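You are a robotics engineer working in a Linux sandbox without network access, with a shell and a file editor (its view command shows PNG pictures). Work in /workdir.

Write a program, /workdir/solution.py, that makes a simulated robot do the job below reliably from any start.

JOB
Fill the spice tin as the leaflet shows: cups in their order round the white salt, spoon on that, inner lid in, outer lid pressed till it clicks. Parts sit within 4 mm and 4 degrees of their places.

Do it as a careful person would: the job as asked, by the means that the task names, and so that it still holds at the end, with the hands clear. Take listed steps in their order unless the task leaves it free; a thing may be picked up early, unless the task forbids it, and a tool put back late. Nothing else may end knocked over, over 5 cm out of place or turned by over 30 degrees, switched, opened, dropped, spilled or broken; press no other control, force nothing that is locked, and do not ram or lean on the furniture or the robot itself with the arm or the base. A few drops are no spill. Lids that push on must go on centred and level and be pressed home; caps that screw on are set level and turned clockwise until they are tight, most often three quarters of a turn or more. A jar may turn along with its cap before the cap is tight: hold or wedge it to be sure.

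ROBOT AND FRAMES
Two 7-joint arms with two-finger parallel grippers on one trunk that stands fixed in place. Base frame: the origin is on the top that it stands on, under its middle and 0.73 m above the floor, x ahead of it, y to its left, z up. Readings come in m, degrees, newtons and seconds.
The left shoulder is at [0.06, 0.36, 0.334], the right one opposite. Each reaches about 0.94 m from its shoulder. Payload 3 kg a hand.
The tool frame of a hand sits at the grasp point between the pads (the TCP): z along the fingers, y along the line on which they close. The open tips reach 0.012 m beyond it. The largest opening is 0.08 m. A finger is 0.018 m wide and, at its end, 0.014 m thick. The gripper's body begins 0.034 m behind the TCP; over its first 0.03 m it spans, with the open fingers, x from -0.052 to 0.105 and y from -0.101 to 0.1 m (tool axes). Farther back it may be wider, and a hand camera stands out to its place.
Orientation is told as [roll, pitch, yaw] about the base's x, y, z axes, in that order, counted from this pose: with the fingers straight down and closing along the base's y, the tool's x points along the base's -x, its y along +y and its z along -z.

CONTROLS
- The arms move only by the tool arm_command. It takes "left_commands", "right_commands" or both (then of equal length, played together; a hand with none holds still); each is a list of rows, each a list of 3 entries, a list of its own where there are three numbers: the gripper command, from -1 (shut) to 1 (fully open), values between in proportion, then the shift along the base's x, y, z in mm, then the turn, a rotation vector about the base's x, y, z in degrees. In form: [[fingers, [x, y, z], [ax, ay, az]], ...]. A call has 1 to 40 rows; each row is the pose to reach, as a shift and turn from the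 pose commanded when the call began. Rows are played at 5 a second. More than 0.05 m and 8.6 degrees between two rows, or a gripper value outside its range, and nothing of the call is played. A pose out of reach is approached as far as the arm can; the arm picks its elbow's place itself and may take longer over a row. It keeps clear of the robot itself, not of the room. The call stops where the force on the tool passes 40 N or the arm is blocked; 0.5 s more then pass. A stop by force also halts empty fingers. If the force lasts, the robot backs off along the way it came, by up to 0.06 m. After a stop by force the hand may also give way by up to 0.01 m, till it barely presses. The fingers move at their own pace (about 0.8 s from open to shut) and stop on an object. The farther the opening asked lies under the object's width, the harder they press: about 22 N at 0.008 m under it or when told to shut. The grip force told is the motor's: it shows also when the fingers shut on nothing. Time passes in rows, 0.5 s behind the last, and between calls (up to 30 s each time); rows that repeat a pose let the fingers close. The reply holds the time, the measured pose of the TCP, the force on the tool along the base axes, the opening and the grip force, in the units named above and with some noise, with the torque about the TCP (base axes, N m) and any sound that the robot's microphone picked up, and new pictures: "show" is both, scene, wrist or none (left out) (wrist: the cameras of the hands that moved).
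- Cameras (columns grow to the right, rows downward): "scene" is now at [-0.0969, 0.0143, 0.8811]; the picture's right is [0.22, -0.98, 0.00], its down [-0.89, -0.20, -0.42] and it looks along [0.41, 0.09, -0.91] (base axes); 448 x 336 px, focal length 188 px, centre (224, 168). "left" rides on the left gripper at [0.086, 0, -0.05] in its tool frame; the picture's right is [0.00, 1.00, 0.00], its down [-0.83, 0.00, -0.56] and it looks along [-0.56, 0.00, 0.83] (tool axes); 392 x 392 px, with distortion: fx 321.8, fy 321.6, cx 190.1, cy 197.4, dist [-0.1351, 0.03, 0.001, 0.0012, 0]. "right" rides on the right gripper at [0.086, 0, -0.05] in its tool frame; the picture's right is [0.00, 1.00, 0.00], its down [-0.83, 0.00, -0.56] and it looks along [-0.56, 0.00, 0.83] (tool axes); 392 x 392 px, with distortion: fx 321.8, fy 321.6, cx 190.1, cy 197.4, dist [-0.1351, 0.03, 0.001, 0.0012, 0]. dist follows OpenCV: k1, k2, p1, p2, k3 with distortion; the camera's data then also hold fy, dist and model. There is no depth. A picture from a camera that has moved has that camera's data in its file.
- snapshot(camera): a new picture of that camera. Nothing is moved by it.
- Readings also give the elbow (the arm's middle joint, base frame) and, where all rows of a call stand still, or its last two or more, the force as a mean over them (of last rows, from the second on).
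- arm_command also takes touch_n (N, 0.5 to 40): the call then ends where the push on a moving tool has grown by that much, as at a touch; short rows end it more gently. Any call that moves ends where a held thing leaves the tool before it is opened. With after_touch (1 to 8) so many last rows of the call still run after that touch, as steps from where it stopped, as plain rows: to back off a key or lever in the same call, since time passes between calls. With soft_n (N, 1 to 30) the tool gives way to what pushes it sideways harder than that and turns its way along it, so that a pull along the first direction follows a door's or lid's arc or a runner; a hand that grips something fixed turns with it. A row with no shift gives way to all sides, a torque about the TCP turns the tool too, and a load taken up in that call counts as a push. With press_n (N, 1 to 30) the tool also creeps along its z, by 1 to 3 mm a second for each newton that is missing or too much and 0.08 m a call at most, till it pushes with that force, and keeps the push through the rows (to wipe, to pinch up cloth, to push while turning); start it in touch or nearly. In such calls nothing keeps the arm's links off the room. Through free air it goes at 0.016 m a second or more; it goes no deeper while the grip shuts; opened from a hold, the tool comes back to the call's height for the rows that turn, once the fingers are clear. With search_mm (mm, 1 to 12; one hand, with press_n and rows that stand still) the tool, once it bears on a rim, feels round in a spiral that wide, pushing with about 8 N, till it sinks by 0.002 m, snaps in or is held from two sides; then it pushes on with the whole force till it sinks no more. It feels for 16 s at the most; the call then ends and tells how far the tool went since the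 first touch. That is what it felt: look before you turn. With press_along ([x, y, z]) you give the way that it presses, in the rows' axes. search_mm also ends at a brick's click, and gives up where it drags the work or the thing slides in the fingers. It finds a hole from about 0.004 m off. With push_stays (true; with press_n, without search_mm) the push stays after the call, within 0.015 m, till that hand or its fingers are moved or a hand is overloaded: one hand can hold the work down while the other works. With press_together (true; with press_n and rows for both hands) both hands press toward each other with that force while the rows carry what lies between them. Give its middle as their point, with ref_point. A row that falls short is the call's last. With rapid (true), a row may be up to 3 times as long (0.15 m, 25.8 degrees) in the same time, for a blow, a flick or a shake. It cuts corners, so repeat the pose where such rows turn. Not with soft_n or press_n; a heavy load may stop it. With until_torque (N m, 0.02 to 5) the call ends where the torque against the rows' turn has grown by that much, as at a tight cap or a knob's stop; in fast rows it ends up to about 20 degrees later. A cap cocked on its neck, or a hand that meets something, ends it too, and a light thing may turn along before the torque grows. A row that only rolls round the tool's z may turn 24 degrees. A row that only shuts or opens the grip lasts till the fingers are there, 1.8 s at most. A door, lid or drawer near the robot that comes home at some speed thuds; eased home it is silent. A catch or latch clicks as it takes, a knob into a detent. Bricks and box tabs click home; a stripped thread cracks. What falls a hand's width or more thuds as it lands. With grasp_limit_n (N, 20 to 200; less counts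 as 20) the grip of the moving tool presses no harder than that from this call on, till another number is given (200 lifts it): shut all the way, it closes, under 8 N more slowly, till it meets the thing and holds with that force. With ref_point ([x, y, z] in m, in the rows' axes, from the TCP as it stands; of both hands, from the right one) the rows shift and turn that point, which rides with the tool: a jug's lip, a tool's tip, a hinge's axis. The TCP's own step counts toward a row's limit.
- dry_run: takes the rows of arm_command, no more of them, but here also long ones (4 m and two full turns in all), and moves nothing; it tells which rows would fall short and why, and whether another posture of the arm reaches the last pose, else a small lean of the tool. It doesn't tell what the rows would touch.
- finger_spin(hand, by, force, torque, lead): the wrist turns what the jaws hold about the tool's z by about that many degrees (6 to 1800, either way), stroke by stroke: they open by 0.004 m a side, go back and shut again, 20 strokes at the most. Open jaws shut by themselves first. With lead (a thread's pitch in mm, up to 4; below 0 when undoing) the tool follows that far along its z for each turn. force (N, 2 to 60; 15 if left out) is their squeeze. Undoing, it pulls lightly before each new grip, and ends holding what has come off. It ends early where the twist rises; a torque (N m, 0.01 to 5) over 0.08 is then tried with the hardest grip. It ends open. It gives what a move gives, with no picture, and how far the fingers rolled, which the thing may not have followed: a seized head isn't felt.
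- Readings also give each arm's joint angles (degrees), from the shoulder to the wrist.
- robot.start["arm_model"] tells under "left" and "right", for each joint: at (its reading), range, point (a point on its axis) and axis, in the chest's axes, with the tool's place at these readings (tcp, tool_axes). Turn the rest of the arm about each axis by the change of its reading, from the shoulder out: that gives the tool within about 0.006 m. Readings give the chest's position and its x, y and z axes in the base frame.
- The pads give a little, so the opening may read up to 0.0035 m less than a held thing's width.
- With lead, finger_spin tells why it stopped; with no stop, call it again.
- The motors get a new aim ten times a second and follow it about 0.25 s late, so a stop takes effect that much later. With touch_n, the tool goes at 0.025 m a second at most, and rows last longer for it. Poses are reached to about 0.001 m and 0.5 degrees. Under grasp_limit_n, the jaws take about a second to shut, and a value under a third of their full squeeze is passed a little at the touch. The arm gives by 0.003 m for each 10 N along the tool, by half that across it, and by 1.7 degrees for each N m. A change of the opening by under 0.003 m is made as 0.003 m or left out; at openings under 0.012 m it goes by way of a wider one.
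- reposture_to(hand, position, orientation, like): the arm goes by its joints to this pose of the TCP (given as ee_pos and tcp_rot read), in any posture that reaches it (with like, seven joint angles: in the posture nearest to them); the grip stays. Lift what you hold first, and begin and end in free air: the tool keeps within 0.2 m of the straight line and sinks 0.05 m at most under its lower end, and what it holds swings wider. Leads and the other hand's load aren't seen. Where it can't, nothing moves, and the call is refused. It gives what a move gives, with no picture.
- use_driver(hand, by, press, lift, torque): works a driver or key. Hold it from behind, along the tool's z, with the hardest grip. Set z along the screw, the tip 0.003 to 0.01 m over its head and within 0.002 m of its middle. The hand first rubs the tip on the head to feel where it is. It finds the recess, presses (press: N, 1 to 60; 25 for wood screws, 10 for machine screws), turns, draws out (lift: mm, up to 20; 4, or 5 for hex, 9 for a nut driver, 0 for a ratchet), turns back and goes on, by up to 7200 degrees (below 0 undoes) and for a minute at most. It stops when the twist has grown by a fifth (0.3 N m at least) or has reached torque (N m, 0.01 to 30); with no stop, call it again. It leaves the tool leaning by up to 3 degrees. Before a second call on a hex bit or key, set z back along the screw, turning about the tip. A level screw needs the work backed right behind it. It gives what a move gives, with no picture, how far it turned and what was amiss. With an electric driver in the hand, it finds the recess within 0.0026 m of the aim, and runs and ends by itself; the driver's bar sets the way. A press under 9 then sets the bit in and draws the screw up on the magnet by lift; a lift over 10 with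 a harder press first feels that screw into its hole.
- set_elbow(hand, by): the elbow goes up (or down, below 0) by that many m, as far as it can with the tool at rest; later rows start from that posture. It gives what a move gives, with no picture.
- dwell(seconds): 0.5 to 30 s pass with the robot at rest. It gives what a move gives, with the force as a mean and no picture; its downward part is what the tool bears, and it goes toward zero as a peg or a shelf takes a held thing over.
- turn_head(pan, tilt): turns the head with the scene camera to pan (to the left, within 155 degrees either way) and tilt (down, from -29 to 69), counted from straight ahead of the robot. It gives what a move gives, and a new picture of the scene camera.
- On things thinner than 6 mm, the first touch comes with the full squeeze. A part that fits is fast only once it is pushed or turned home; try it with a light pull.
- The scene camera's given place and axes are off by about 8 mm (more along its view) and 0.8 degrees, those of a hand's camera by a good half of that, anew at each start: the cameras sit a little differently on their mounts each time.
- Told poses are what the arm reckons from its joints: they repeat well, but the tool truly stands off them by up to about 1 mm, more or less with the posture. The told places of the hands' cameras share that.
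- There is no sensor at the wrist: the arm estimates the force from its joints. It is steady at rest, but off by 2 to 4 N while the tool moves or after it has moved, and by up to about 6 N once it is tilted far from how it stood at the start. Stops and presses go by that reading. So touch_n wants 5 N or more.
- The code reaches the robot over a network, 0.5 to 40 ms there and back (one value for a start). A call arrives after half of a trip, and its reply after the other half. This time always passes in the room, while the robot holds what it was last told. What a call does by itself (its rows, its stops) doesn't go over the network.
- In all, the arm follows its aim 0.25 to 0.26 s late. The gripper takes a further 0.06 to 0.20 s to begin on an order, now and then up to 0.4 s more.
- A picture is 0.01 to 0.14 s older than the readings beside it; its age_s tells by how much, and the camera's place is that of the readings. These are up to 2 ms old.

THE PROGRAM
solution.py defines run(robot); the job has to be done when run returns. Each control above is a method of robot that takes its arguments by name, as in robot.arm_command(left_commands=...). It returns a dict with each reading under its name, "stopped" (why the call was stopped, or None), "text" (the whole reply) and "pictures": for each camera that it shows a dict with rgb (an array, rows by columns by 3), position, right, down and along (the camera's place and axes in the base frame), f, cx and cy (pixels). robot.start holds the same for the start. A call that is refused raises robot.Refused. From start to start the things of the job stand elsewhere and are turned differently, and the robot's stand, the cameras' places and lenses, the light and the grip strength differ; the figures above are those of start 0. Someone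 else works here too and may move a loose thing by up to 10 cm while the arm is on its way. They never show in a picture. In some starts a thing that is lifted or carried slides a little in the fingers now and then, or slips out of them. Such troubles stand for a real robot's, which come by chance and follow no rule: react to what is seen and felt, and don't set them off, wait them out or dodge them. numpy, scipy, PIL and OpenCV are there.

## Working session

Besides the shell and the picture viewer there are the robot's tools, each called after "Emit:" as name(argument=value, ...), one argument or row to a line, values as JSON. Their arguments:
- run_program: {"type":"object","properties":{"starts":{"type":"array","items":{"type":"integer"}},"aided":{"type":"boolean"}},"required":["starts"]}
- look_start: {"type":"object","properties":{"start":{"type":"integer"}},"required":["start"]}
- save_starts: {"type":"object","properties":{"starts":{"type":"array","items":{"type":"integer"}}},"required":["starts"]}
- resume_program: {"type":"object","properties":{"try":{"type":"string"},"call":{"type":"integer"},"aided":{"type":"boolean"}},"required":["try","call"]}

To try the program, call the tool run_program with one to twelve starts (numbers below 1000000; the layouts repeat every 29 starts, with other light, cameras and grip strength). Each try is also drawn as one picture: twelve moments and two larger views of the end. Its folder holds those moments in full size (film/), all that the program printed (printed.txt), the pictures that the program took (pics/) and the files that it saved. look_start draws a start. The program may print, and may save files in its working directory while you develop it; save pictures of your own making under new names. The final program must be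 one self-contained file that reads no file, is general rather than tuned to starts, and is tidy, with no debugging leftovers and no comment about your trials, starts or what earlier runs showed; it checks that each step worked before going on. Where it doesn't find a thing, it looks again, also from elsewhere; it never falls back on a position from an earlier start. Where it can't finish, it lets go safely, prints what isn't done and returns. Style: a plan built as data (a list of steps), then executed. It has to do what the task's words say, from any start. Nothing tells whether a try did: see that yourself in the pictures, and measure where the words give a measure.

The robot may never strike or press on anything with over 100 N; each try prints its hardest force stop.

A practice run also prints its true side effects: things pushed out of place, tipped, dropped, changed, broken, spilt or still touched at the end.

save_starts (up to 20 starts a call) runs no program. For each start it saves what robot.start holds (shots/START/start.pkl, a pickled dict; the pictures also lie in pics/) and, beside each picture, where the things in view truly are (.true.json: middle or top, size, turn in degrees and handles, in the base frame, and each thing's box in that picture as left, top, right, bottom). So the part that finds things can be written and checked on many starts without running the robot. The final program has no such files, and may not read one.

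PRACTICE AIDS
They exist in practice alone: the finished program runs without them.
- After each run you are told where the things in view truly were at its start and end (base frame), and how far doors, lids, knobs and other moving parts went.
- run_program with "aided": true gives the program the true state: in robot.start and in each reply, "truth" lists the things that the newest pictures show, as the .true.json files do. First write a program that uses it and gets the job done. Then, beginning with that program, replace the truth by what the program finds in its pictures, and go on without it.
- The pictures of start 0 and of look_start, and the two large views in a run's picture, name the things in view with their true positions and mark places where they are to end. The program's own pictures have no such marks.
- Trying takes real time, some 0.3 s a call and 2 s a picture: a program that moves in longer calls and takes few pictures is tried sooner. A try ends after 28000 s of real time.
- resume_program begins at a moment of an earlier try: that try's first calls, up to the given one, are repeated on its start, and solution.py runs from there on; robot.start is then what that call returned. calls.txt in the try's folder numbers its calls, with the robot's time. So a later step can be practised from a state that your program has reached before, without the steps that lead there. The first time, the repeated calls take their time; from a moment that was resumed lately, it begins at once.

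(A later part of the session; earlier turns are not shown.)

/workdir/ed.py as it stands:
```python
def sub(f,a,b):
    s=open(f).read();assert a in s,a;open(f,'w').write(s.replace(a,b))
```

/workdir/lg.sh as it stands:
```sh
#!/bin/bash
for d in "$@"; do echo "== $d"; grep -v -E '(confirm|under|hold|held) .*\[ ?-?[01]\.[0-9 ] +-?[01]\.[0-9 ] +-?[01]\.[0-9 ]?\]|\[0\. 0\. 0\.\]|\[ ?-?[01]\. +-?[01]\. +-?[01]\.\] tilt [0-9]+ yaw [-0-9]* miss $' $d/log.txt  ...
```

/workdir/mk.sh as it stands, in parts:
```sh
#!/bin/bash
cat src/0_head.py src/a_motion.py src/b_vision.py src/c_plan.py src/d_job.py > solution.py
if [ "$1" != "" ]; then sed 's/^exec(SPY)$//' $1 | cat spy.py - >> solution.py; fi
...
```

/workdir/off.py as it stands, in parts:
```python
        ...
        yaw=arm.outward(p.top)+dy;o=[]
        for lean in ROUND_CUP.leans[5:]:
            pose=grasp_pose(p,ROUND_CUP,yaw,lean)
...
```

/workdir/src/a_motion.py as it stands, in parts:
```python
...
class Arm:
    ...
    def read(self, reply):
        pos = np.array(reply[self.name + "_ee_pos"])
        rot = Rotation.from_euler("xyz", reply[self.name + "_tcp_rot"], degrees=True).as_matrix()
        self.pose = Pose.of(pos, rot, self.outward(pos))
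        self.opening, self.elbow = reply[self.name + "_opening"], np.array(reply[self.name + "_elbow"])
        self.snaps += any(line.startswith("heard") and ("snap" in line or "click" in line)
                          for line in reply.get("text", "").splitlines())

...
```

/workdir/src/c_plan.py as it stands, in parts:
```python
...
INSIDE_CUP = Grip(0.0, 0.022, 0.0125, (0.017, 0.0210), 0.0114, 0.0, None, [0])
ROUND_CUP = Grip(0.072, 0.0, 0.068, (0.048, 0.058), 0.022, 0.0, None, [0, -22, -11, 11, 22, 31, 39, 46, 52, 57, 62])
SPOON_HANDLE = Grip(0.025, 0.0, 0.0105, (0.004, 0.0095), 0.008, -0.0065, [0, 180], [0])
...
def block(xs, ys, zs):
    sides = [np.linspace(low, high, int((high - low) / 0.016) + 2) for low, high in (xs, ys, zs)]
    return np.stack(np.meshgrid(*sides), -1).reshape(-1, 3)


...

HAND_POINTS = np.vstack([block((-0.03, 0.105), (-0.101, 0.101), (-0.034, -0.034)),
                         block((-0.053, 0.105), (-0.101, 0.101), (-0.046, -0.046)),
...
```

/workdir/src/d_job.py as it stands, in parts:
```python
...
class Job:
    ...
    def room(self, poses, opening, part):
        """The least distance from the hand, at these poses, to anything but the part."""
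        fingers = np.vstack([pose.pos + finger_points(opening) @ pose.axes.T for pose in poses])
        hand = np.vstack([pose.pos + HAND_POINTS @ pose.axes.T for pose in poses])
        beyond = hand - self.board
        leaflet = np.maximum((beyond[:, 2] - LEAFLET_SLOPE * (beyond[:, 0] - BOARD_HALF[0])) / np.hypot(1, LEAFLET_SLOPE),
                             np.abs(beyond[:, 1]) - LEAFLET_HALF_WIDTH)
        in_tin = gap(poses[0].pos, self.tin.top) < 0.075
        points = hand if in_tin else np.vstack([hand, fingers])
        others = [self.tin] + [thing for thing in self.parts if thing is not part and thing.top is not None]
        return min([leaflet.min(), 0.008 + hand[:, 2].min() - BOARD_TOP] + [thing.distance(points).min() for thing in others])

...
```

View /tmp/m.png

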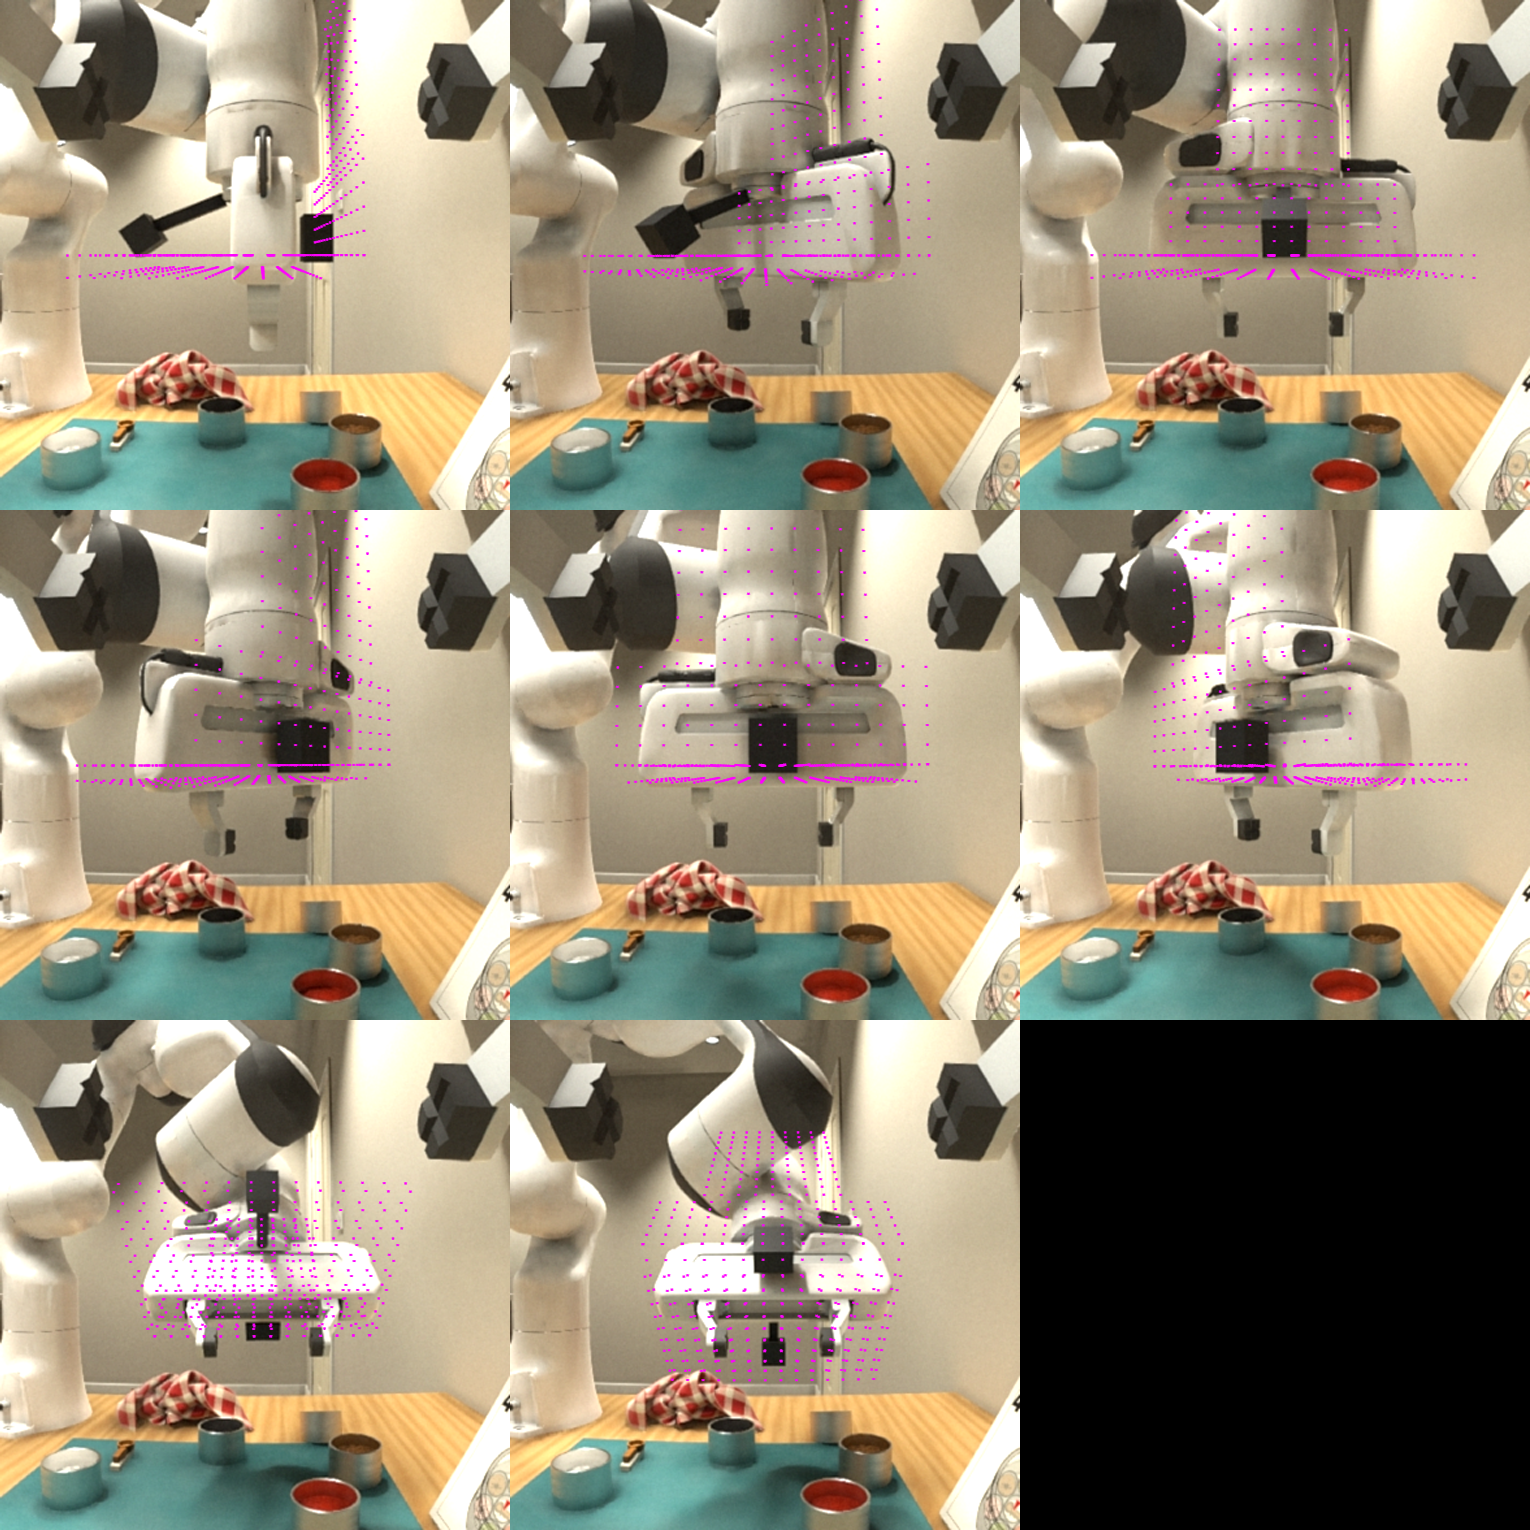

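```bash
cd /workdir && python3 - <<'E'
from ed import sub
s=open('src/c_plan.py').read()
s=s[:s.index('HAND_POINTS')]+'''# The gripper's body, the box on its back, the camera and the wrist.
HAND_POINTS = np.vstack([block((-0.024, 0.024), (-0.103, 0.103), (-0.066, -0.034)),
                         block((-0.053, -0.03), (-0.02, 0.02), (-0.08, -0.044)),
                         block((0.04, 0.106), (-0.018, 0.018), (-0.044, -0.044)),
                         block((-0.065, 0.065), (-0.103, 0.103), (-0.105, -0.105)),
                         block((-0.055, -0.055), (-0.055, 0.055), (-0.26, -0.12))])

'''
s=s.replace("(0.048, 0.058), 0.022,","(0.048, 0.058), 0.018,")
open('src/c_plan.py','w').write(s)
E
sed -i 's/ROUND_CUP.leans\[5:\]/list(ROUND_CUP.leans[7:])+[68,74]/' off.py; python3 off.py
```

```text
[0.185 0.391 0.05 ] [0. 0. 1.] 13.971514691645867 0.12881075265675612
-76 []
-61 []
-46 [(74, -13, False)]
-31 [(62, 1, True), (68, 0, True), (74, -2, False)]
-16 [(57, -4, True), (62, -11, True), (68, -14, True), (74, -16, False)]
-1 [(52, 2, True), (57, -4, True), (62, -11, True), (68, -18, True), (74, -20, False)]
14 [(52, 2, True), (57, -4, True), (62, -11, True), (68, -18, True), (74, -19, False)]
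29 [(52, 2, True), (57, -4, True), (62, -11, True), (68, -18, True), (74, -22, False)]
44 [(57, -4, True), (62, -10, True), (68, -12, True), (74, -14, False)]
59 [(62, 3, True), (68, 2, True), (74, -1, False)]
74 [(74, 0, False)]
89 []
104 []
[0.14  0.255 0.045] [-0.375  0.     0.927] -52.71033905863756 0.13185302335633364
-143 []
-128 []
-113 [(68, -37, True), (74, -49, False)]
-98 [(62, -15, True), (68, -28, True), (74, -40, False)]
-83 [(57, -1, True), (62, -5, True), (68, -16, True), (74, -29, False)]
-68 [(57, 6, True), (62, 2, True), (68, -3, True), (74, -15, False)]
-53 [(62, 10, True), (68, 6, True), (74, -3, False)]
-38 [(68, 14, True), (74, -3, False)]
-23 [(74, 2, False)]
-8 []
7 []
22 []
37 []
```

```bash
cd /workdir && python3 - <<'E'
from ed import sub
sub('src/c_plan.py',"0.018, 0.0, None, [0, -22, -11, 11, 22, 31, 39, 46, 52, 57, 62])","0.016, 0.0, None, [0, -22, -11, 11, 22, 31, 38, 44, 50, 56, 62])")
sub('src/d_job.py',"for thing in self.parts if thing is not part and thing.top is not None]\n        return min(","for thing in self.parts if thing is not part and thing.top is not None]\n        return min(")
E
./mk.sh aided.py
```

```text
(no output)
```

Emit:
run_program(
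  starts=[35,37,29,31,32,33,34,36,38,39],
  aided=true,
)

```text
start 35: the program ran to its end; ended at 607 s after 471 calls; force stops 0; side effects: none; picture: runs/025_start35/film.png
truly, at the start (base frame, m): spice tin middle [0.336, 0.078, 0.047], turned -91.0 degrees; salt cup middle [0.417, 0.456, 0.031], turned -43.0 degrees; turmeric cup middle [0.194, 0.143, 0.031], turned 38.0 degrees; nigella cup middle [0.161, 0.256, 0.031], turned 42.0 degrees; chilli cup middle [0.493, 0.3, 0.031], turned 151.0 degrees; rock salt cup middle [0.528, 0.391, 0.031], turned 20.0 degrees; cumin cup middle [0.334, 0.314, 0.031], turned -91.0 degrees; inner lid middle [0.431, -0.115, 0.023], turned -91.0 degrees; glass-topped lid middle [0.235, -0.29, 0.031], turned 86.0 degrees; red towel middle [0.271, 0.578, 0.025], its own corners [[0.364, 0.506, 0.001], [0.257, 0.598, 0.001], [0.221, 0.512, 0.001], [0.352, 0.622, 0.001]], 21% lying open
truly, at the end (base frame, m): spice tin middle [0.335, 0.077, 0.047], turned -91.0 degrees; salt cup middle [0.335, 0.076, 0.035], turned -105.0 degrees; turmeric cup middle [0.391, 0.077, 0.035], turned 82.0 degrees; nigella cup middle [0.363, 0.028, 0.035], turned 28.0 degrees; chilli cup middle [0.306, 0.028, 0.035], turned 39.0 degrees; fennel cup middle [0.28, 0.077, 0.035], turned -12.0 degrees; rock salt cup middle [0.307, 0.126, 0.035], turned -44.0 degrees; cumin cup middle [0.363, 0.126, 0.035], turned 159.0 degrees; spice spoon middle [0.334, 0.078, 0.041], turned -92.0 degrees; inner lid middle [0.334, 0.077, 0.065], turned -84.0 degrees; glass-topped lid middle [0.335, 0.077, 0.091], turned 146.0 degrees; red towel middle [0.271, 0.578, 0.025], its own corners [[0.364, 0.506, 0.001], [0.257, 0.598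, 0.001], [0.221, 0.512, 0.001], [0.352, 0.622, 0.001]], 21% lying open
Trouble: the outer lid did not click
Not done: []

start 37: the program ran to its end; ended at 682 s after 519 calls; force stops 0; side effects: none; picture: runs/025_start37/film.png
truly, at the start (base frame, m): spice tin middle [0.346, 0.08, 0.047], turned -90.0 degrees; salt cup middle [0.473, 0.492, 0.025], turned -165.0 degrees; turmeric cup middle [0.147, 0.255, 0.027], turned 64.0 degrees; nigella cup middle [0.51, 0.398, 0.031], turned -94.0 degrees; chilli cup middle [0.382, 0.234, 0.031], turned 117.0 degrees; fennel cup middle [0.187, 0.342, 0.031], turned 3.0 degrees; rock salt cup middle [0.203, 0.155, 0.031], turned 175.0 degrees; cumin cup middle [0.377, 0.327, 0.031], turned -161.0 degrees; inner lid middle [0.443, -0.112, 0.023], turned -90.0 degrees; glass-topped lid middle [0.216, -0.144, 0.031], turned -169.0 degrees; red towel middle [0.271, 0.578, 0.025], its own corners [[0.364, 0.506, 0.001], [0.257, 0.598, 0.001], [0.221, 0.512, 0.001], [0.352, 0.622, 0.001]], 21% lying open
truly, at the end (base frame, m): spice tin middle [0.346, 0.081, 0.047], turned -90.0 degrees; salt cup middle [0.345, 0.079, 0.035], turned 121.0 degrees; turmeric cup middle [0.402, 0.081, 0.035], turned 150.0 degrees; nigella cup middle [0.374, 0.032, 0.035], turned -158.0 degrees; chilli cup middle [0.317, 0.032, 0.035], turned 63.0 degrees; fennel cup middle [0.288, 0.081, 0.035], turned 57.0 degrees; rock salt cup middle [0.317, 0.129, 0.035], turned 81.0 degrees; cumin cup middle [0.373, 0.13, 0.035], turned 85.0 degrees; spice spoon middle [0.346, 0.082, 0.041], turned -90.0 degrees; inner lid middle [0.345, 0.082, 0.065], turned -83.0 degrees; glass-topped lid middle [0.346, 0.081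, 0.091], turned -141.0 degrees; red towel middle [0.271, 0.578, 0.025], its own corners [[0.364, 0.506, 0.001], [0.257, 0.598, 0.001], [0.221, 0.512, 0.001], [0.352, 0.622, 0.001]], 21% lying open
Trouble: the left arm did not get through: the pose is out of reach
Trouble: the left arm did not get through: the pose is out of reach
Trouble: the left arm did not get through: the pose is out of reach
Not done: ['salt']

start 29: the program ran to its end; ended at 576 s after 447 calls; force stops 0; side effects: none; picture: runs/025_start29/film.png
truly, at the start (base frame, m): spice tin middle [0.346, 0.08, 0.047], turned -90.0 degrees; salt cup middle [0.501, 0.394, 0.031], turned 127.0 degrees; turmeric cup middle [0.198, 0.274, 0.031], turned -130.0 degrees; nigella cup middle [0.332, 0.425, 0.031], turned 52.0 degrees; chilli cup middle [0.49, 0.167, 0.031], turned -26.0 degrees; fennel cup middle [0.189, 0.366, 0.031], turned 54.0 degrees; rock salt cup middle [0.191, 0.068, 0.031], turned 35.0 degrees; cumin cup middle [0.341, 0.315, 0.031], turned -90.0 degrees; inner lid middle [0.443, -0.112, 0.023], turned -90.0 degrees; glass-topped lid middle [0.207, -0.162, 0.031], turned -149.0 degrees; red towel middle [0.271, 0.578, 0.025], its own corners [[0.364, 0.506, 0.001], [0.257, 0.598, 0.001], [0.221, 0.512, 0.001], [0.352, 0.622, 0.001]], 21% lying open
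truly, at the end (base frame, m): spice tin middle [0.346, 0.08, 0.047], turned -90.0 degrees; salt cup middle [0.348, 0.081, 0.035], turned 75.0 degrees; turmeric cup middle [0.402, 0.08, 0.035], turned -101.0 degrees; nigella cup middle [0.375, 0.031, 0.035], turned -27.0 degrees; chilli cup middle [0.317, 0.031, 0.035], turned -136.0 degrees; fennel cup middle [0.29, 0.081, 0.035], turned 111.0 degrees; rock salt cup middle [0.317, 0.129, 0.035], turned -4.0 degrees; cumin cup middle [0.374, 0.129, 0.035], turned 159.0 degrees; inner lid middle [0.443, -0.112, 0.023], turned -90.0 degrees; glass-topped lid middle [0.207, -0.162, 0.031], turned -149.0 degrees; red towel middle [0.271, 0.578, 0.025], its own corners [[0.364, 0.506, 0.001], [0.257, 0.598, 0.001], [0.221, 0.512, 0.001], [0.352, 0.622, 0.001]], 21% lying open
Trouble: the left arm did not get through: stopped in row 5 (left hand): the held thing left the tool; the commanded pose is now the measured one
Trouble: the fennel does not go down into its place
Trouble: the hand met something on its way to the spoon
Trouble: the hand met something on its way to the spoon
Not done: ['spoon', 'inner lid', 'outer lid']

start 31: the program ran to its end; ended at 482 s after 363 calls; force stops 0; side effects: none; picture: runs/025_start31/film.png
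truly, at the start (base frame, m): spice tin middle [0.359, -0.139, 0.047], turned -6.0 degrees; salt cup middle [0.177, 0.124, 0.031], turned -169.0 degrees; turmeric cup middle [0.295, 0.064, 0.031], turned -137.0 degrees; nigella cup middle [0.319, 0.185, 0.031], turned 118.0 degrees; chilli cup middle [0.435, 0.011, 0.031], turned -91.0 degrees; fennel cup middle [0.158, 0.026, 0.031], turned 52.0 degrees; rock salt cup middle [0.207, -0.122, 0.031], turned 67.0 degrees; cumin cup middle [0.518, 0.173, 0.031], turned -10.0 degrees; inner lid middle [0.433, -0.331, 0.023], turned -91.0 degrees; glass-topped lid middle [0.255, -0.422, 0.031], turned -91.0 degrees; spice tin leaflet middle [0.647, -0.135, 0.133], turned -90.0 degrees; teal styling board middle [0.343, -0.138, 0.006], turned -91.0 degrees
truly, at the end (base frame, m): spice tin middle [0.359, -0.139, 0.047], turned -6.0 degrees; salt cup middle [0.359, -0.139, 0.035], turned -148.0 degrees; turmeric cup middle [0.416, -0.138, 0.035], turned -86.0 degrees; nigella cup middle [0.387, -0.188, 0.035], turned 92.0 degrees; chilli cup middle [0.331, -0.187, 0.035], turned -123.0 degrees; fennel cup middle [0.302, -0.138, 0.035], turned 126.0 degrees; rock salt cup middle [0.331, -0.09, 0.035], turned 50.0 degrees; cumin cup middle [0.388, -0.091, 0.035], turned -108.0 degrees; spice spoon middle [0.359, -0.138, 0.041], turned -89.0 degrees; inner lid middle [0.359, -0.139, 0.065], turned -44.0 degrees; glass-topped lid middle [0.359, -0.139, 0.091], turned -37.0 degrees; red towel middle [0.271, 0.378, 0.025], its own corners [[0.364, 0.306, 0.001], [0.257, 0.398, 0.001], [0.221, 0.312, 0.001], [0.352, 0.422, 0.001]], 21% lying open
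Not done: []

start 32: the program ran to its end; ended at 579 s after 411 calls; force stops 0; side effects: none; picture: runs/025_start32/film.png
truly, at the start (base frame, m): spice tin middle [0.346, 0.08, 0.047], turned -90.0 degrees; salt cup middle [0.459, 0.46, 0.031], turned -41.0 degrees; turmeric cup middle [0.291, 0.314, 0.031], turned 27.0 degrees; nigella cup middle [0.165, 0.283, 0.031], turned 16.0 degrees; chilli cup middle [0.497, 0.15, 0.031], turned -159.0 degrees; fennel cup middle [0.377, 0.48, 0.028], turned 95.0 degrees; rock salt cup middle [0.397, 0.345, 0.031], turned -176.0 degrees; cumin cup middle [0.525, 0.363, 0.031], turned -138.0 degrees; inner lid middle [0.443, -0.112, 0.023], turned -90.0 degrees; glass-topped lid middle [0.204, -0.145, 0.031], turned 94.0 degrees; red towel middle [0.271, 0.578, 0.025], its own corners [[0.364, 0.506, 0.001], [0.257, 0.598, 0.001], [0.221, 0.512, 0.001], [0.352, 0.622, 0.001]], 21% lying open
truly, at the end (base frame, m): spice tin middle [0.346, 0.08, 0.047], turned -90.0 degrees; salt cup middle [0.346, 0.08, 0.035], turned -98.0 degrees; turmeric cup middle [0.403, 0.08, 0.035], turned 175.0 degrees; nigella cup middle [0.375, 0.032, 0.035], turned -52.0 degrees; chilli cup middle [0.318, 0.032, 0.035], turned 93.0 degrees; fennel cup middle [0.289, 0.081, 0.035], turned -3.0 degrees; rock salt cup middle [0.318, 0.129, 0.035], turned 129.0 degrees; cumin cup middle [0.373, 0.129, 0.035], turned 101.0 degrees; spice spoon middle [0.347, 0.081, 0.041], turned -90.0 degrees; inner lid middle [0.346, 0.08, 0.065], turned -83.0 degrees; glass-topped lid middle [0.346, 0.08, 0.091], turned 124.0 degrees; red towel middle [0.271, 0.578, 0.025], its own corners [[0.364, 0.506, 0.001], [0.257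, 0.598, 0.001], [0.221, 0.512, 0.001], [0.352, 0.622, 0.001]], 21% lying open
Trouble: the hand met something on its way to the turmeric
Not done: []

start 33: the program ran to its end; ended at 529 s after 383 calls; force stops 0; side effects: none; picture: runs/025_start33/film.png
truly, at the start (base frame, m): spice tin middle [0.308, -0.103, 0.047], turned 87.0 degrees; salt cup middle [0.419, 0.224, 0.031], turned -136.0 degrees; turmeric cup middle [0.205, 0.065, 0.031], turned -67.0 degrees; nigella cup middle [0.514, 0.192, 0.031], turned 174.0 degrees; chilli cup middle [0.501, -0.096, 0.031], turned 18.0 degrees; fennel cup middle [0.148, 0.166, 0.027], turned 14.0 degrees; rock salt cup middle [0.411, 0.116, 0.031], turned -172.0 degrees; cumin cup middle [0.321, 0.154, 0.031], turned -144.0 degrees; spice spoon middle [0.251, 0.205, 0.025], turned -90.0 degrees; inner lid middle [0.443, -0.312, 0.023], turned -90.0 degrees; glass-topped lid middle [0.225, -0.495, 0.028], turned 96.0 degrees; spice tin leaflet middle [0.646, -0.12, 0.133], turned -90.0 degrees; teal styling board middle [0.351, -0.12, 0.006], turned -90.0 degrees
truly, at the end (base frame, m): spice tin middle [0.308, -0.103, 0.047], turned 87.0 degrees; salt cup middle [0.307, -0.104, 0.035], turned -178.0 degrees; turmeric cup middle [0.366, -0.103, 0.035], turned -3.0 degrees; nigella cup middle [0.335, -0.152, 0.035], turned 134.0 degrees; chilli cup middle [0.28, -0.152, 0.035], turned -72.0 degrees; fennel cup middle [0.251, -0.104, 0.035], turned 166.0 degrees; rock salt cup middle [0.28, -0.054, 0.035], turned 163.0 degrees; cumin cup middle [0.336, -0.055, 0.035], turned 134.0 degrees; spice spoon middle [0.308, -0.102, 0.041], turned -90.0 degrees; inner lid middle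 [0.307, -0.103, 0.065], turned -51.0 degrees; glass-topped lid middle [0.308, -0.103, 0.091], turned 151.0 degrees; red towel middle [0.271, 0.378, 0.025], its own corners [[0.364, 0.306, 0.001], [0.257, 0.398, 0.001], [0.221, 0.312, 0.001], [0.351, 0.423, 0.001]], 21% lying open
Not done: []

start 34: the program ran to its end; ended at 567 s after 400 calls; force stops 0; side effects: none; picture: runs/025_start34/film.png
truly, at the start (base frame, m): spice tin middle [0.333, 0.096, 0.047], turned -18.0 degrees; salt cup middle [0.433, 0.485, 0.027], turned -75.0 degrees; turmeric cup middle [0.149, 0.156, 0.028], turned -40.0 degrees; nigella cup middle [0.341, 0.4, 0.031], turned -90.0 degrees; chilli cup middle [0.492, 0.071, 0.031], turned 110.0 degrees; fennel cup middle [0.28, 0.301, 0.031], turned 141.0 degrees; rock salt cup middle [0.482, 0.371, 0.031], turned -29.0 degrees; cumin cup middle [0.516, 0.451, 0.031], turned -170.0 degrees; inner lid middle [0.443, -0.112, 0.023], turned -90.0 degrees; glass-topped lid middle [0.222, -0.132, 0.031], turned 86.0 degrees; spice tin leaflet middle [0.646, 0.08, 0.133], turned -90.0 degrees; red towel middle [0.271, 0.578, 0.025], its own corners [[0.364, 0.506, 0.001], [0.257, 0.598, 0.001], [0.221, 0.512, 0.001], [0.351, 0.623, 0.001]], 21% lying open; teal styling board middle [0.351, 0.08, 0.006], turned -90.0 degrees
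truly, at the end (base frame, m): spice tin middle [0.333, 0.096, 0.047], turned -18.0 degrees; salt cup middle [0.334, 0.097, 0.035], turned -169.0 degrees; turmeric cup middle [0.388, 0.096, 0.035], turned 116.0 degrees; nigella cup middle [0.361, 0.048, 0.035], turned -53.0 degrees; chilli cup middle [0.305, 0.048, 0.035], turned 23.0 degrees; fennel cup middle [0.276, 0.097, 0.035], turned -85.0 degrees; rock salt cup middle [0.303, 0.146, 0.035], turned -90.0 degrees; cumin cup middle [0.361, 0.145, 0.035], turned 58.0 degrees; spice spoon middle [0.333, 0.098, 0.041], turned -91.0 degrees; inner lid middle [0.333, 0.097, 0.065], turned -83.0 degrees; glass-topped lid middle [0.333, 0.096, 0.091], turned 114.0 degrees; red towel middle [0.271, 0.578, 0.025], its own corners [[0.364, 0.506, 0.001], [0.257, 0.598, 0.001], [0.221, 0.512, 0.001], [0.351, 0.623, 0.001]], 21% lying open
Not done: []

start 36: the program ran to its end; ended at 502 s after 376 calls; force stops 0; side effects: none; picture: runs/025_start36/film.png
truly, at the start (base frame, m): spice tin middle [0.365, -0.117, 0.047], turned 83.0 degrees; salt cup middle [0.519, 0.149, 0.031], turned -13.0 degrees; turmeric cup middle [0.253, 0.117, 0.031], turned -124.0 degrees; nigella cup middle [0.171, 0.07, 0.031], turned 2.0 degrees; chilli cup middle [0.348, 0.041, 0.031], turned -2.0 degrees; fennel cup middle [0.194, -0.162, 0.031], turned 28.0 degrees; rock salt cup middle [0.431, 0.115, 0.031], turned -90.0 degrees; cumin cup middle [0.341, 0.115, 0.031], turned -90.0 degrees; inner lid middle [0.443, -0.312, 0.023], turned -90.0 degrees; glass-topped lid middle [0.247, -0.486, 0.031], turned -97.0 degrees; spice tin leaflet middle [0.646, -0.12, 0.133], turned -90.0 degrees; teal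 styling board middle [0.351, -0.12, 0.006], turned -90.0 degrees
truly, at the end (base frame, m): spice tin middle [0.365, -0.117, 0.047], turned 83.0 degrees; salt cup middle [0.365, -0.117, 0.035], turned -45.0 degrees; turmeric cup middle [0.422, -0.117, 0.035], turned -72.0 degrees; nigella cup middle [0.393, -0.166, 0.035], turned 11.0 degrees; chilli cup middle [0.337, -0.166, 0.035], turned -74.0 degrees; fennel cup middle [0.309, -0.117, 0.035], turned 44.0 degrees; rock salt cup middle [0.337, -0.067, 0.035], turned -121.0 degrees; cumin cup middle [0.393, -0.068, 0.035], turned -168.0 degrees; spice spoon middle [0.365, -0.117, 0.041], turned -90.0 degrees; inner lid middle [0.365, -0.117, 0.065], turned -44.0 degrees; glass-topped lid middle [0.365, -0.117, 0.091], turned -25.0 degrees; red towel middle [0.271, 0.378, 0.025], its own corners [[0.364, 0.306, 0.001], [0.257, 0.398, 0.001], [0.221, 0.312, 0.001], [0.351, 0.423, 0.001]], 21% lying open
Trouble: rock salt moved
Not done: []

start 38: the program ran to its end; ended at 501 s after 358 calls; force stops 0; side effects: none; picture: runs/025_start38/film.png
truly, at the start (base frame, m): spice tin middle [0.348, -0.013, 0.047], turned -92.0 degrees; salt cup middle [0.404, 0.369, 0.031], turned 58.0 degrees; turmeric cup middle [0.149, 0.141, 0.031], turned 52.0 degrees; nigella cup middle [0.294, 0.321, 0.031], turned 180.0 degrees; chilli cup middle [0.335, 0.13, 0.031], turned -41.0 degrees; fennel cup middle [0.507, 0.348, 0.031], turned -72.0 degrees; rock salt cup middle [0.414, 0.271, 0.031], turned 17.0 degrees; cumin cup middle [0.327, 0.224, 0.031], turned -90.0 degrees; inner lid middle [0.427, -0.203, 0.023], turned -90.0 degrees; glass-topped lid middle [0.229, -0.259, 0.031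], turned -2.0 degrees; spice tin leaflet middle [0.642, -0.033, 0.133], turned -91.0 degrees; teal styling board middle [0.336, -0.011, 0.006], turned -90.0 degrees; red towel middle [0.271, 0.478, 0.025], its own corners [[0.364, 0.406, 0.001], [0.257, 0.498, 0.001], [0.221, 0.412, 0.001], [0.351, 0.523, 0.001]], 21% lying open
truly, at the end (base frame, m): spice tin middle [0.348, -0.013, 0.047], turned -92.0 degrees; salt cup middle [0.349, -0.013, 0.035], turned 5.0 degrees; turmeric cup middle [0.405, -0.014, 0.035], turned 15.0 degrees; nigella cup middle [0.375, -0.062, 0.035], turned 25.0 degrees; chilli cup middle [0.319, -0.062, 0.035], turned -106.0 degrees; fennel cup middle [0.291, -0.013, 0.035], turned -69.0 degrees; rock salt cup middle [0.319, 0.035, 0.035], turned -29.0 degrees; cumin cup middle [0.375, 0.036, 0.035], turned 177.0 degrees; spice spoon middle [0.349, -0.012, 0.041], turned -89.0 degrees; inner lid middle [0.348, -0.013, 0.065], turned -101.0 degrees; glass-topped lid middle [0.348, -0.013, 0.091], turned 36.0 degrees; red towel middle [0.271, 0.478, 0.025], its own corners [[0.364, 0.406, 0.001], [0.257, 0.498, 0.001], [0.221, 0.412, 0.001], [0.351, 0.523, 0.001]], 21% lying open
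Not done: []

start 39: the program ran to its end; ended at 527 s after 384 calls; force stops 0; side effects: none; picture: runs/025_start39/film.png
truly, at the start (base frame, m): spice tin middle [0.31, -0.107, 0.047], turned 174.0 degrees; salt cup middle [0.431, 0.2, 0.031], turned -90.0 degrees; turmeric cup middle [0.254, 0.118, 0.031], turned 127.0 degrees; nigella cup middle [0.427, 0.111, 0.031], turned 107.0 degrees; chilli cup middle [0.473, 0.023, 0.031], turned -86.0 degrees; fennel cup middle [0.528, 0.191, 0.031], turned -171.0 degrees; rock salt cup middle [0.446, 0.288, 0.026], turned 170.0 degrees; cumin cup middle [0.148, 0.106, 0.027], turned 42.0 degrees; inner lid middle [0.443, -0.312, 0.023], turned -90.0 degrees; glass-topped lid middle [0.251, -0.434, 0.031], turned 90.0 degrees; spice tin leaflet middle [0.652, -0.096, 0.133], turned -90.0 degrees; red towel middle [0.271, 0.378, 0.025], its own corners [[0.364, 0.306, 0.001], [0.257, 0.398, 0.001], [0.221, 0.312, 0.001], [0.352, 0.422, 0.001]], 21% lying open
truly, at the end (base frame, m): spice tin middle [0.31, -0.107, 0.047], turned 174.0 degrees; salt cup middle [0.31, -0.107, 0.035], turned -128.0 degrees; turmeric cup middle [0.367, -0.108, 0.035], turned 178.0 degrees; nigella cup middle [0.338, -0.156, 0.035], turned 81.0 degrees; chilli cup middle [0.282, -0.156, 0.035], turned 178.0 degrees; fennel cup middle [0.254, -0.106, 0.035], turned -150.0 degrees; rock salt cup middle [0.281, -0.057, 0.035], turned -164.0 degrees; cumin cup middle [0.337, -0.058, 0.035], turned -55.0 degrees; spice spoon middle [0.31, -0.106, 0.041], turned -89.0 degrees; inner lid middle [0.31, -0.106, 0.065], turned -52.0 degrees; glass-topped lid middle [0.31, -0.107, 0.091], turned 156.0 degrees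; red towel middle [0.271, 0.378, 0.025], its own corners [[0.364, 0.306, 0.001], [0.257, 0.398, 0.001], [0.221, 0.312, 0.001], [0.352, 0.422, 0.001]], 21% lying open
Not done: []
```

```bash
cd /workdir; cat > sp.sh <<'E'
#!/bin/bash
sed -n "$2,$3p" runs/$1/spy.txt | grep -v -E 'snapshot' | sed 's/ E=.*\] J=[^]]*\]//; s/arm_command //; s/; the commanded pose is now the measured one//; s/t=None None None o=None F=None E=None J=None//' | cut -c1-${4:-230}
E
chmod +x sp.sh; ./lg.sh runs/025_start29 runs/025_start37 runs/025_start32 runs/025_start35; grep -h -E ' held ' runs/025*/log.txt | awk '{print}' | python3 -c "
import sys,re,numpy as np
for l in sys.stdin:
    v=np.array(re.search(r'\[(.*?)\]',l).group(1).split(),float)
    if np.abs(v).max()>1.5: print(l.strip())"
```

```text
== runs/025_start29
TAKE salt left yaw 4 lean 0;76 again salt left [1.8 1.  0.3] miss [2. 1. 0.];TAKE turmeric left yaw -32 lean 38;96 again turmeric left [ 0.5  0.9 -0.2] ;TAKE turmeric left yaw 3 lean 0;118 again turmeric left [ 0.2  0.1 -0.1] miss [-0.5  0.   0. ];TAKE nigella left yaw 13 lean 11;138 again nigella left [-0.4  0.5 -0.7] ;TAKE nigella left yaw 8 lean 0;160 again nigella left [ 0.5  0.3 -0.1] miss [ 0.8 -0.1  0. ];TAKE chilli left yaw -9 lean 0;182 again chilli left [-0.6 -0.1  0.1] miss [-0.7 -0.1  0. ];TAKE rock salt left yaw -21 lean 0;205 again rock salt left [-0.5  0.2 -0.2] miss [-0.7  0.1  0. ];TAKE cumin left yaw -9 lean 11;225 again cumin left [0.6 0.7 0. ] ;TAKE cumin left yaw -6 lean 0;247 again cumin left [0.1 0.3 0.1] miss [-0.2  0.1  0. ];TAKE fennel left yaw -12 lean 50;TAKE fennel left yaw -57 lean 44;296 hold fennel left [ 3.  -0.3  0.1] tilt 13 ;302 held fennel left [-0.2  8.1 -3.1] tilt 25 ;TAKE fennel left yaw 2 lean 0;377 again fennel left [0.6 0.7 0.1] miss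 [0.5 1.  0. ];TAKE spoon left yaw -36 lean 41;TAKE spoon left yaw -36 lean 41;
== runs/025_start37
TAKE salt left yaw 78 lean -11;74 again salt left [-0.2  0.5  0.4] ;TAKE salt left yaw 8 lean 0;96 again salt left [-0.5 -1.5 -0. ] miss [ 0. -2.  0.];TAKE nigella left yaw 5 lean 0;118 again nigella left [-0.3  1.6  0. ] miss [-0.2  0.9  0. ];TAKE chilli left yaw -66 lean 0;140 again chilli left [-0.2 -0.3 -0.2] miss [-0.7 -0.1  0. ];TAKE fennel left yaw -8 lean 50;160 again fennel left [-0.3 -0.  -0.3] ;TAKE fennel left yaw 7 lean 0;182 again fennel left [-0.6 -0.1 -0.1] miss [-0.5  0.   0. ];TAKE cumin left yaw -6 lean 0;205 again cumin left [ 0.2  0.6 -0.1] miss [-0.2  1.1  0. ];TAKE rock salt left yaw -55 lean 11;TAKE rock salt left yaw -55 lean 11;TAKE rock salt left yaw -55 lean 11;TAKE rock salt left yaw -55 lean 11;346 again rock salt left [ 0.3 -0.7 -0.2] ;TAKE rock salt left yaw 30 lean 0;368 again rock salt left [-0.6  0.6  0.3] miss [-0.7  0.1  0. ];TAKE turmeric left yaw -53 lean 62;388 again turmeric left [-0.9 -0.2 -0.1] ;TAKE turmeric left yaw 3 lean 0;410 again turmeric left [ 0.   0.6 -0.1] miss [-0.5  1.   0. ];TAKE spoon left yaw 0 lean 27;434 again spoon left [-0.3 -0.6  0.1] yaw 90 ;TAKE spoon left yaw -90 lean 0;456 again spoon left [1.1 0.3 0.3] yaw 90 miss [1. 1. 0.];TAKE inner lid left yaw -51 lean 0;482 again inner lid left [0.1 1.2 0.4] miss [0.  1.  0.5];TAKE outer lid left yaw -73 lean 0;512 again outer lid left [-0.5  1.1 -0. ] miss [ 0.   1.  -0.5];
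== runs/025_start32
TAKE salt left yaw 14 lean 0;TAKE turmeric left yaw -11 lean 22;TAKE turmeric left yaw -41 lean 11;129 again turmeric left [ 0.7 -0.1 -0.1] ;TAKE turmeric left yaw -78 lean 0;151 again turmeric left [ 0.6 -0.3 -0. ] miss [0.5 0.  0. ];TAKE chilli left yaw -11 lean 0;173 again chilli left [ 0.3  1.2 -0.2] miss [0.3 0.9 0. ];TAKE fennel left yaw 82 lean -22;194 again fennel left [ 0.3  1.3 -1. ] ;TAKE fennel left yaw -5 lean 0;217 again fennel left [-0.3  0.6  0.2] miss [-0.5  1.   0. ];TAKE rock salt left yaw -3 lean 0;239 again rock salt left [ 0.2  0.5 -0. ] miss [0.3 0.1 0. ];TAKE nigella left yaw -36 lean 50;259 again nigella left [-0.2  0.5  0.4] ;TAKE nigella left yaw 4 lean 0;281 again nigella left [0.5 0.7 0.2] miss [ 0.8 -0.1  0. ];TAKE cumin left yaw 0 lean 0;291 hold cumin left [0. 2. 0.] ;296 held cumin left [-0.3  2.2 -0.5] ;303 again cumin left [ 0.3 -0.6  0.1] miss [-0.2  0.1  0. ];TAKE spoon left yaw 0 lean 27;327 again spoon left [-0.3 -0.2  0.4] yaw 90 ;TAKE spoon left yaw -90 lean 0;349 again spoon left [ 1.3 -0.7  0.3] yaw 90 miss [1. 0. 0.];TAKE inner lid left yaw -51 lean 0;375 again inner lid left [-0.2  0.2 -0.4] miss [0.  0.  0.5];TAKE outer lid left yaw -74 lean 0;389 hold outer lid left [2. 1. 0.] ;405 again outer lid left [-1.2  0.7  3. ] miss [ 0.   0.  -0.5];
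== runs/025_start35
TAKE salt left yaw 15 lean 0;TAKE chilli left yaw -8 lean 0;103 again chilli left [-1.  -0.3 -0. ] miss [-0.8 -0.1  0. ];TAKE rock salt left yaw 4 lean 0;130 again rock salt left [0.6 0.1 0.2] miss [0.2 0.1 0. ];TAKE nigella left yaw -46 lean 44;153 again nigella left [-0.4 -0.3  0. ] ;TAKE nigella left yaw 7 lean 0;175 again nigella left [-0.3 -0.1  0. ] miss [-0.3 -0.1  0. ];TAKE cumin left yaw -10 lean 11;198 again cumin left [ 0.3 -0.8  0.1] ;TAKE cumin left yaw -61 lean 0;220 again cumin left [-0.   0.3 -0.2] miss [-0.3  0.1  0. ];TAKE turmeric left yaw -58 lean 11;243 again turmeric left [-0.6  0.1 -0.2] ;TAKE turmeric left yaw -101 lean 0;265 again turmeric left [ 0.   0.3 -0.2] miss [-0.5  0.   0. ];TAKE fennel left yaw 14 lean 50;285 again fennel left [ 0.2 -0.1  0.2] ;TAKE fennel left yaw 3 lean 0;308 again fennel left [0.6 0.7 0.1] miss [1.5 0.  0. ];TAKE spoon left yaw -1 lean 34;332 again spoon left [-0.6 -0.3  0.2] yaw 90 ;TAKE spoon left yaw -90 lean 0;354 again spoon left [-1.  -0.2 -0.2] yaw 88 miss [-1.  1.  0.];TAKE inner lid left yaw -52 lean 0;381 again inner lid left [-0.3  0.3 -0.3] miss [-1.   0.   0.5];TAKE outer lid left yaw -105 lean 0;404 held outer lid left [-0.7  3.7 -0.9] tilt 10 ;TAKE outer lid left yaw -46 lean 0;465 again outer lid left [-0.3  0.1  0.2] miss [ 0.   0.  -0.5];
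302 held fennel left [-0.2  8.1 -3.1] tilt 25 yaw  miss
269 held spoon left [-0.4 -1.  -3.2] tilt 0 yaw 90 miss
296 held cumin left [-0.3  2.2 -0.5] tilt 0 yaw  miss
404 held outer lid left [-0.7  3.7 -0.9] tilt 10 yaw  miss
243 held cumin left [-1.7  0.2 -0.4] tilt 0 yaw  miss
```

```bash
cd /workdir && ./sp.sh 025_start37 206 232 200; echo; ./sp.sh 025_start35 392 420 220; grep -E '^(40|44|45)[0-9] ' runs/025_start35/log.txt
```

```text
206 dry_run left {}  left hand would fall short: row 3, 4, 5, 6, 7 (row 3: the arm would meet the robot's body; short by 0.019 m and 6.0 degrees; another posture of the arm reaches the last pose)
207 dry_run left {}  every row is in reach
208 left {} t=278.9 [0.2481, 0.0894, 0.1697] [0.0, 10.8, -55.2] o=0.0723 F=[0.9, -0.4, 0.4] 
209 left {} t=279.9 [0.2119, 0.1415, 0.1306] [-0.1, 10.7, -55.3] o=0.0723 F=[0.1, -1.3, 0.5] 
211 left {} t=280.7 [0.2124, 0.1421, 0.1262] [-0.1, 10.8, -55.3] o=0.0723 F=[-0.6, -0.8, 2.1] 
212 left {'touch_n': 6} t=283.4 [0.2066, 0.1499, 0.0771] [-0.1, 10.8, -55.3] o=0.0723 F=[1.2, -2.3, 0.7] 
213 left {'touch_n': 6} t=287.1 [0.2024, 0.1546, 0.0471] [0.0, 11.1, -55.0] o=0.0723 F=[1.2, -0.4, 0.5] 
215 left {} t=288.4 [0.2025, 0.1547, 0.0476] [0.0, 11.1, -54.9] o=0.0524 F=[0.4, -1.0, 0.7] 
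217 left {} t=289.4 [0.2032, 0.1549, 0.0624] [0.0, 11.1, -54.9] o=0.0524 F=[0.8, -1.4, 0.2] 
218 left {} t=290.3 [0.2037, 0.1532, 0.0735] [0.0, 11.2, -54.8] o=0.0524 F=[0.7, -1.3, 1.0] left hand out of reach, approached as far as the arm can: row 1 (row 1: joint 1 at its end (1 is at the shou
219 left {'touch_n': 6} t=293.9 [0.2035, 0.1527, 0.0467] [-0.2, 10.9, -55.0] o=0.0524 F=[0.1, -0.7, 2.6] stopped in row 15 (left hand): the force on the tool changed by as much as was asked; the comma
220 left {} t=295.1 [0.2035, 0.1534, 0.0468] [-0.2, 10.9, -55.0] o=0.0683 F=[0.4, -0.7, 2.0] 
221 left {} t=298.2 [0.2116, 0.1425, 0.1305] [0.0, 11.0, -54.8] o=0.0683 F=[-0.2, 0.6, 0.8] 
222 dry_run left {}  every row is in reach
223 left {} t=302.9 [0.4001, 0.4805, 0.2899] [0.0, 40.0, 0.1] o=0.08 F=[1.1, -2.4, 2.5] 
224 set_elbow left {'hand': 'left', 'by': 0.2} t=304.0 [0.4001, 0.4805, 0.2899] [0.1, 40.1, 0.0] o=0.08 F=[1.1, -2.0, 2.6] left hand out of reach, approached as far as the arm can: row 1
225 left {} t=304.7 [0.4002, 0.4806, 0.29] [0.1, 40.0, 0.1] o=0.08 F=[1.3, -2.1, 2.4] 
227 dry_run left {}  every row is in reach
228 left {} t=306.4 [0.4003, 0.35, 0.29] [0.3, 40.0, 0.1] o=0.08 F=[0.1, -1.8, 2.3] 
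229 left {} t=307.1 [0.4004, 0.3505, 0.2899] [0.1, 40.0, 0.1] o=0.08 F=[0.1, -1.7, 2.5] 
231 dry_run left {}  every row is in reach
232 left {} t=308.8 [0.4005, 0.2199, 0.2899] [0.3, 40.0, 0.1] o=0.08 F=[0.7, -2.1, 3.0] 

392 left {} t=512.2 [0.235, -0.2901, 0.1248] [0.2, 0.2, -104.7] o=0.0521 F=[0.8, 0.6, 2.4] 
394 left {} t=512.9 [0.2352, -0.2899, 0.1198] [0.2, 0.2, -104.7] o=0.0521 F=[1.8, 0.9, 3.0] 
395 left {'touch_n': 6} t=515.6 [0.2349, -0.29, 0.0698] [0.2, 0.2, -104.7] o=0.0521 F=[-0.7, 0.3, 2.2] 
396 left {'touch_n': 6} t=519.3 [0.2348, -0.2899, 0.04] [0.2, 0.2, -104.7] o=0.0521 F=[-0.6, 0.4, 2.6] 
398 left {} t=520.9 [0.2347, -0.2898, 0.0399] [0.2, 0.2, -104.7] o=0.0313 F=[0.5, 0.3, 2.8] 
400 left {} t=521.6 [0.235, -0.2893, 0.0536] [0.6, 0.4, -104.5] o=0.0313 F=[-0.4, 0.2, -2.1] 
401 left {} t=522.7 [0.2356, -0.2896, 0.1001] [0.2, 0.3, -104.7] o=0.0313 F=[3.5, 1.2, -1.3] 
402 left {} t=527.6 [0.3361, 0.0782, 0.17] [0.0, 0.3, -45.6] o=0.0313 F=[0.8, -0.4, 0.2] 
403 left {} t=528.7 [0.3353, 0.0783, 0.1255] [0.0, 0.3, -45.7] o=0.0313 F=[-1.2, 1.5, -0.1] 
406 left {} t=529.4 [0.3365, 0.074, 0.1259] [0.4, 0.6, -45.6] o=0.0313 F=[-1.1, 0.6, -0.8] 
407 left {'touch_n': 6} t=531.3 [0.3368, 0.0741, 0.1139] [0.6, 0.3, -45.6] o=0.0313 F=[0.9, 0.1, 0.2] 
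408 left {'touch_n': 6} t=534.1 [0.337, 0.0756, 0.1064] [0.3, 0.6, -45.5] o=0.0313 F=[1.2, 0.8, -2.1] stopped in row 12 (left hand): the force on the tool changed by as much as was asked; the commanded pose now lies on t
409 left {'press_n': 12, 'press_along': [0, 0, -1]} t=536.6 [0.3374, 0.0746, 0.1061] [0.7, 0.5, -45.5] o=0.0313 F=[0.8, 6.0, 10.0] 
410 left {'press_n': 20, 'press_along': [0, 0, -1]} t=539.1 [0.3376, 0.0744, 0.106] [0.7, 0.4, -45.5] o=0.0313 F=[-2.1, 6.0, 19.7] 
411 left {'press_n': 30, 'press_along': [0, 0, -1]} t=541.6 [0.3381, 0.0741, 0.1049] [0.8, 0.2, -45.4] o=0.0313 F=[-1.4, 8.5, 27.8] 
412 left {'touch_n': 6} t=542.6 [0.3377, 0.0744, 0.1039] [0.4, 0.5, -45.6] o=0.0313 F=[1.8, 1.4, 0.7] stopped in row 2 (left hand): the force on the tool changed by as much as was asked; the commanded pose now lies on th
413 left {} t=543.9 [0.3368, 0.0743, 0.1037] [0.4, 0.5, -45.6] o=0.0462 F=[1.2, 0.2, 1.9] 
414 left {} t=545.2 [0.336, 0.0736, 0.1893] [0.3, 0.4, -45.6] o=0.0462 F=[1.0, 1.5, 1.7] 
415 dry_run left {}  every row is in reach
416 left {} t=549.3 [0.3986, 0.4767, 0.2898] [-0.4, 39.9, 0.1] o=0.08 F=[-1.2, 2.2, 1.8] 
417 left {} t=550.0 [0.3987, 0.4768, 0.2898] [-0.3, 39.9, 0.1] o=0.08 F=[-1.3, 2.2, 1.7] 
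419 dry_run left {}  every row is in reach
420 left {} t=551.7 [0.3988, 0.3462, 0.2903] [-0.1, 39.9, 0.1] o=0.08 F=[-0.2, 3.1, 2.2] 
404 held outer lid left [-0.7  3.7 -0.9] tilt 10 yaw  miss 
405 confirm tin left [0. 0. 0.] tilt 0 yaw  miss 
443 confirm outer lid left [0. 0. 0.] tilt 0 yaw  miss 
447 under outer lid left [0. 0. 0.] tilt 0 yaw  miss 
449 hold outer lid left [-1.  0.  0.] tilt 0 yaw  miss 
455 held outer lid left [ 0.2 -0.6 -0.1] tilt 0 yaw  miss 
456 confirm tin left [-1.  0.  0.] tilt 0 yaw  miss 
```

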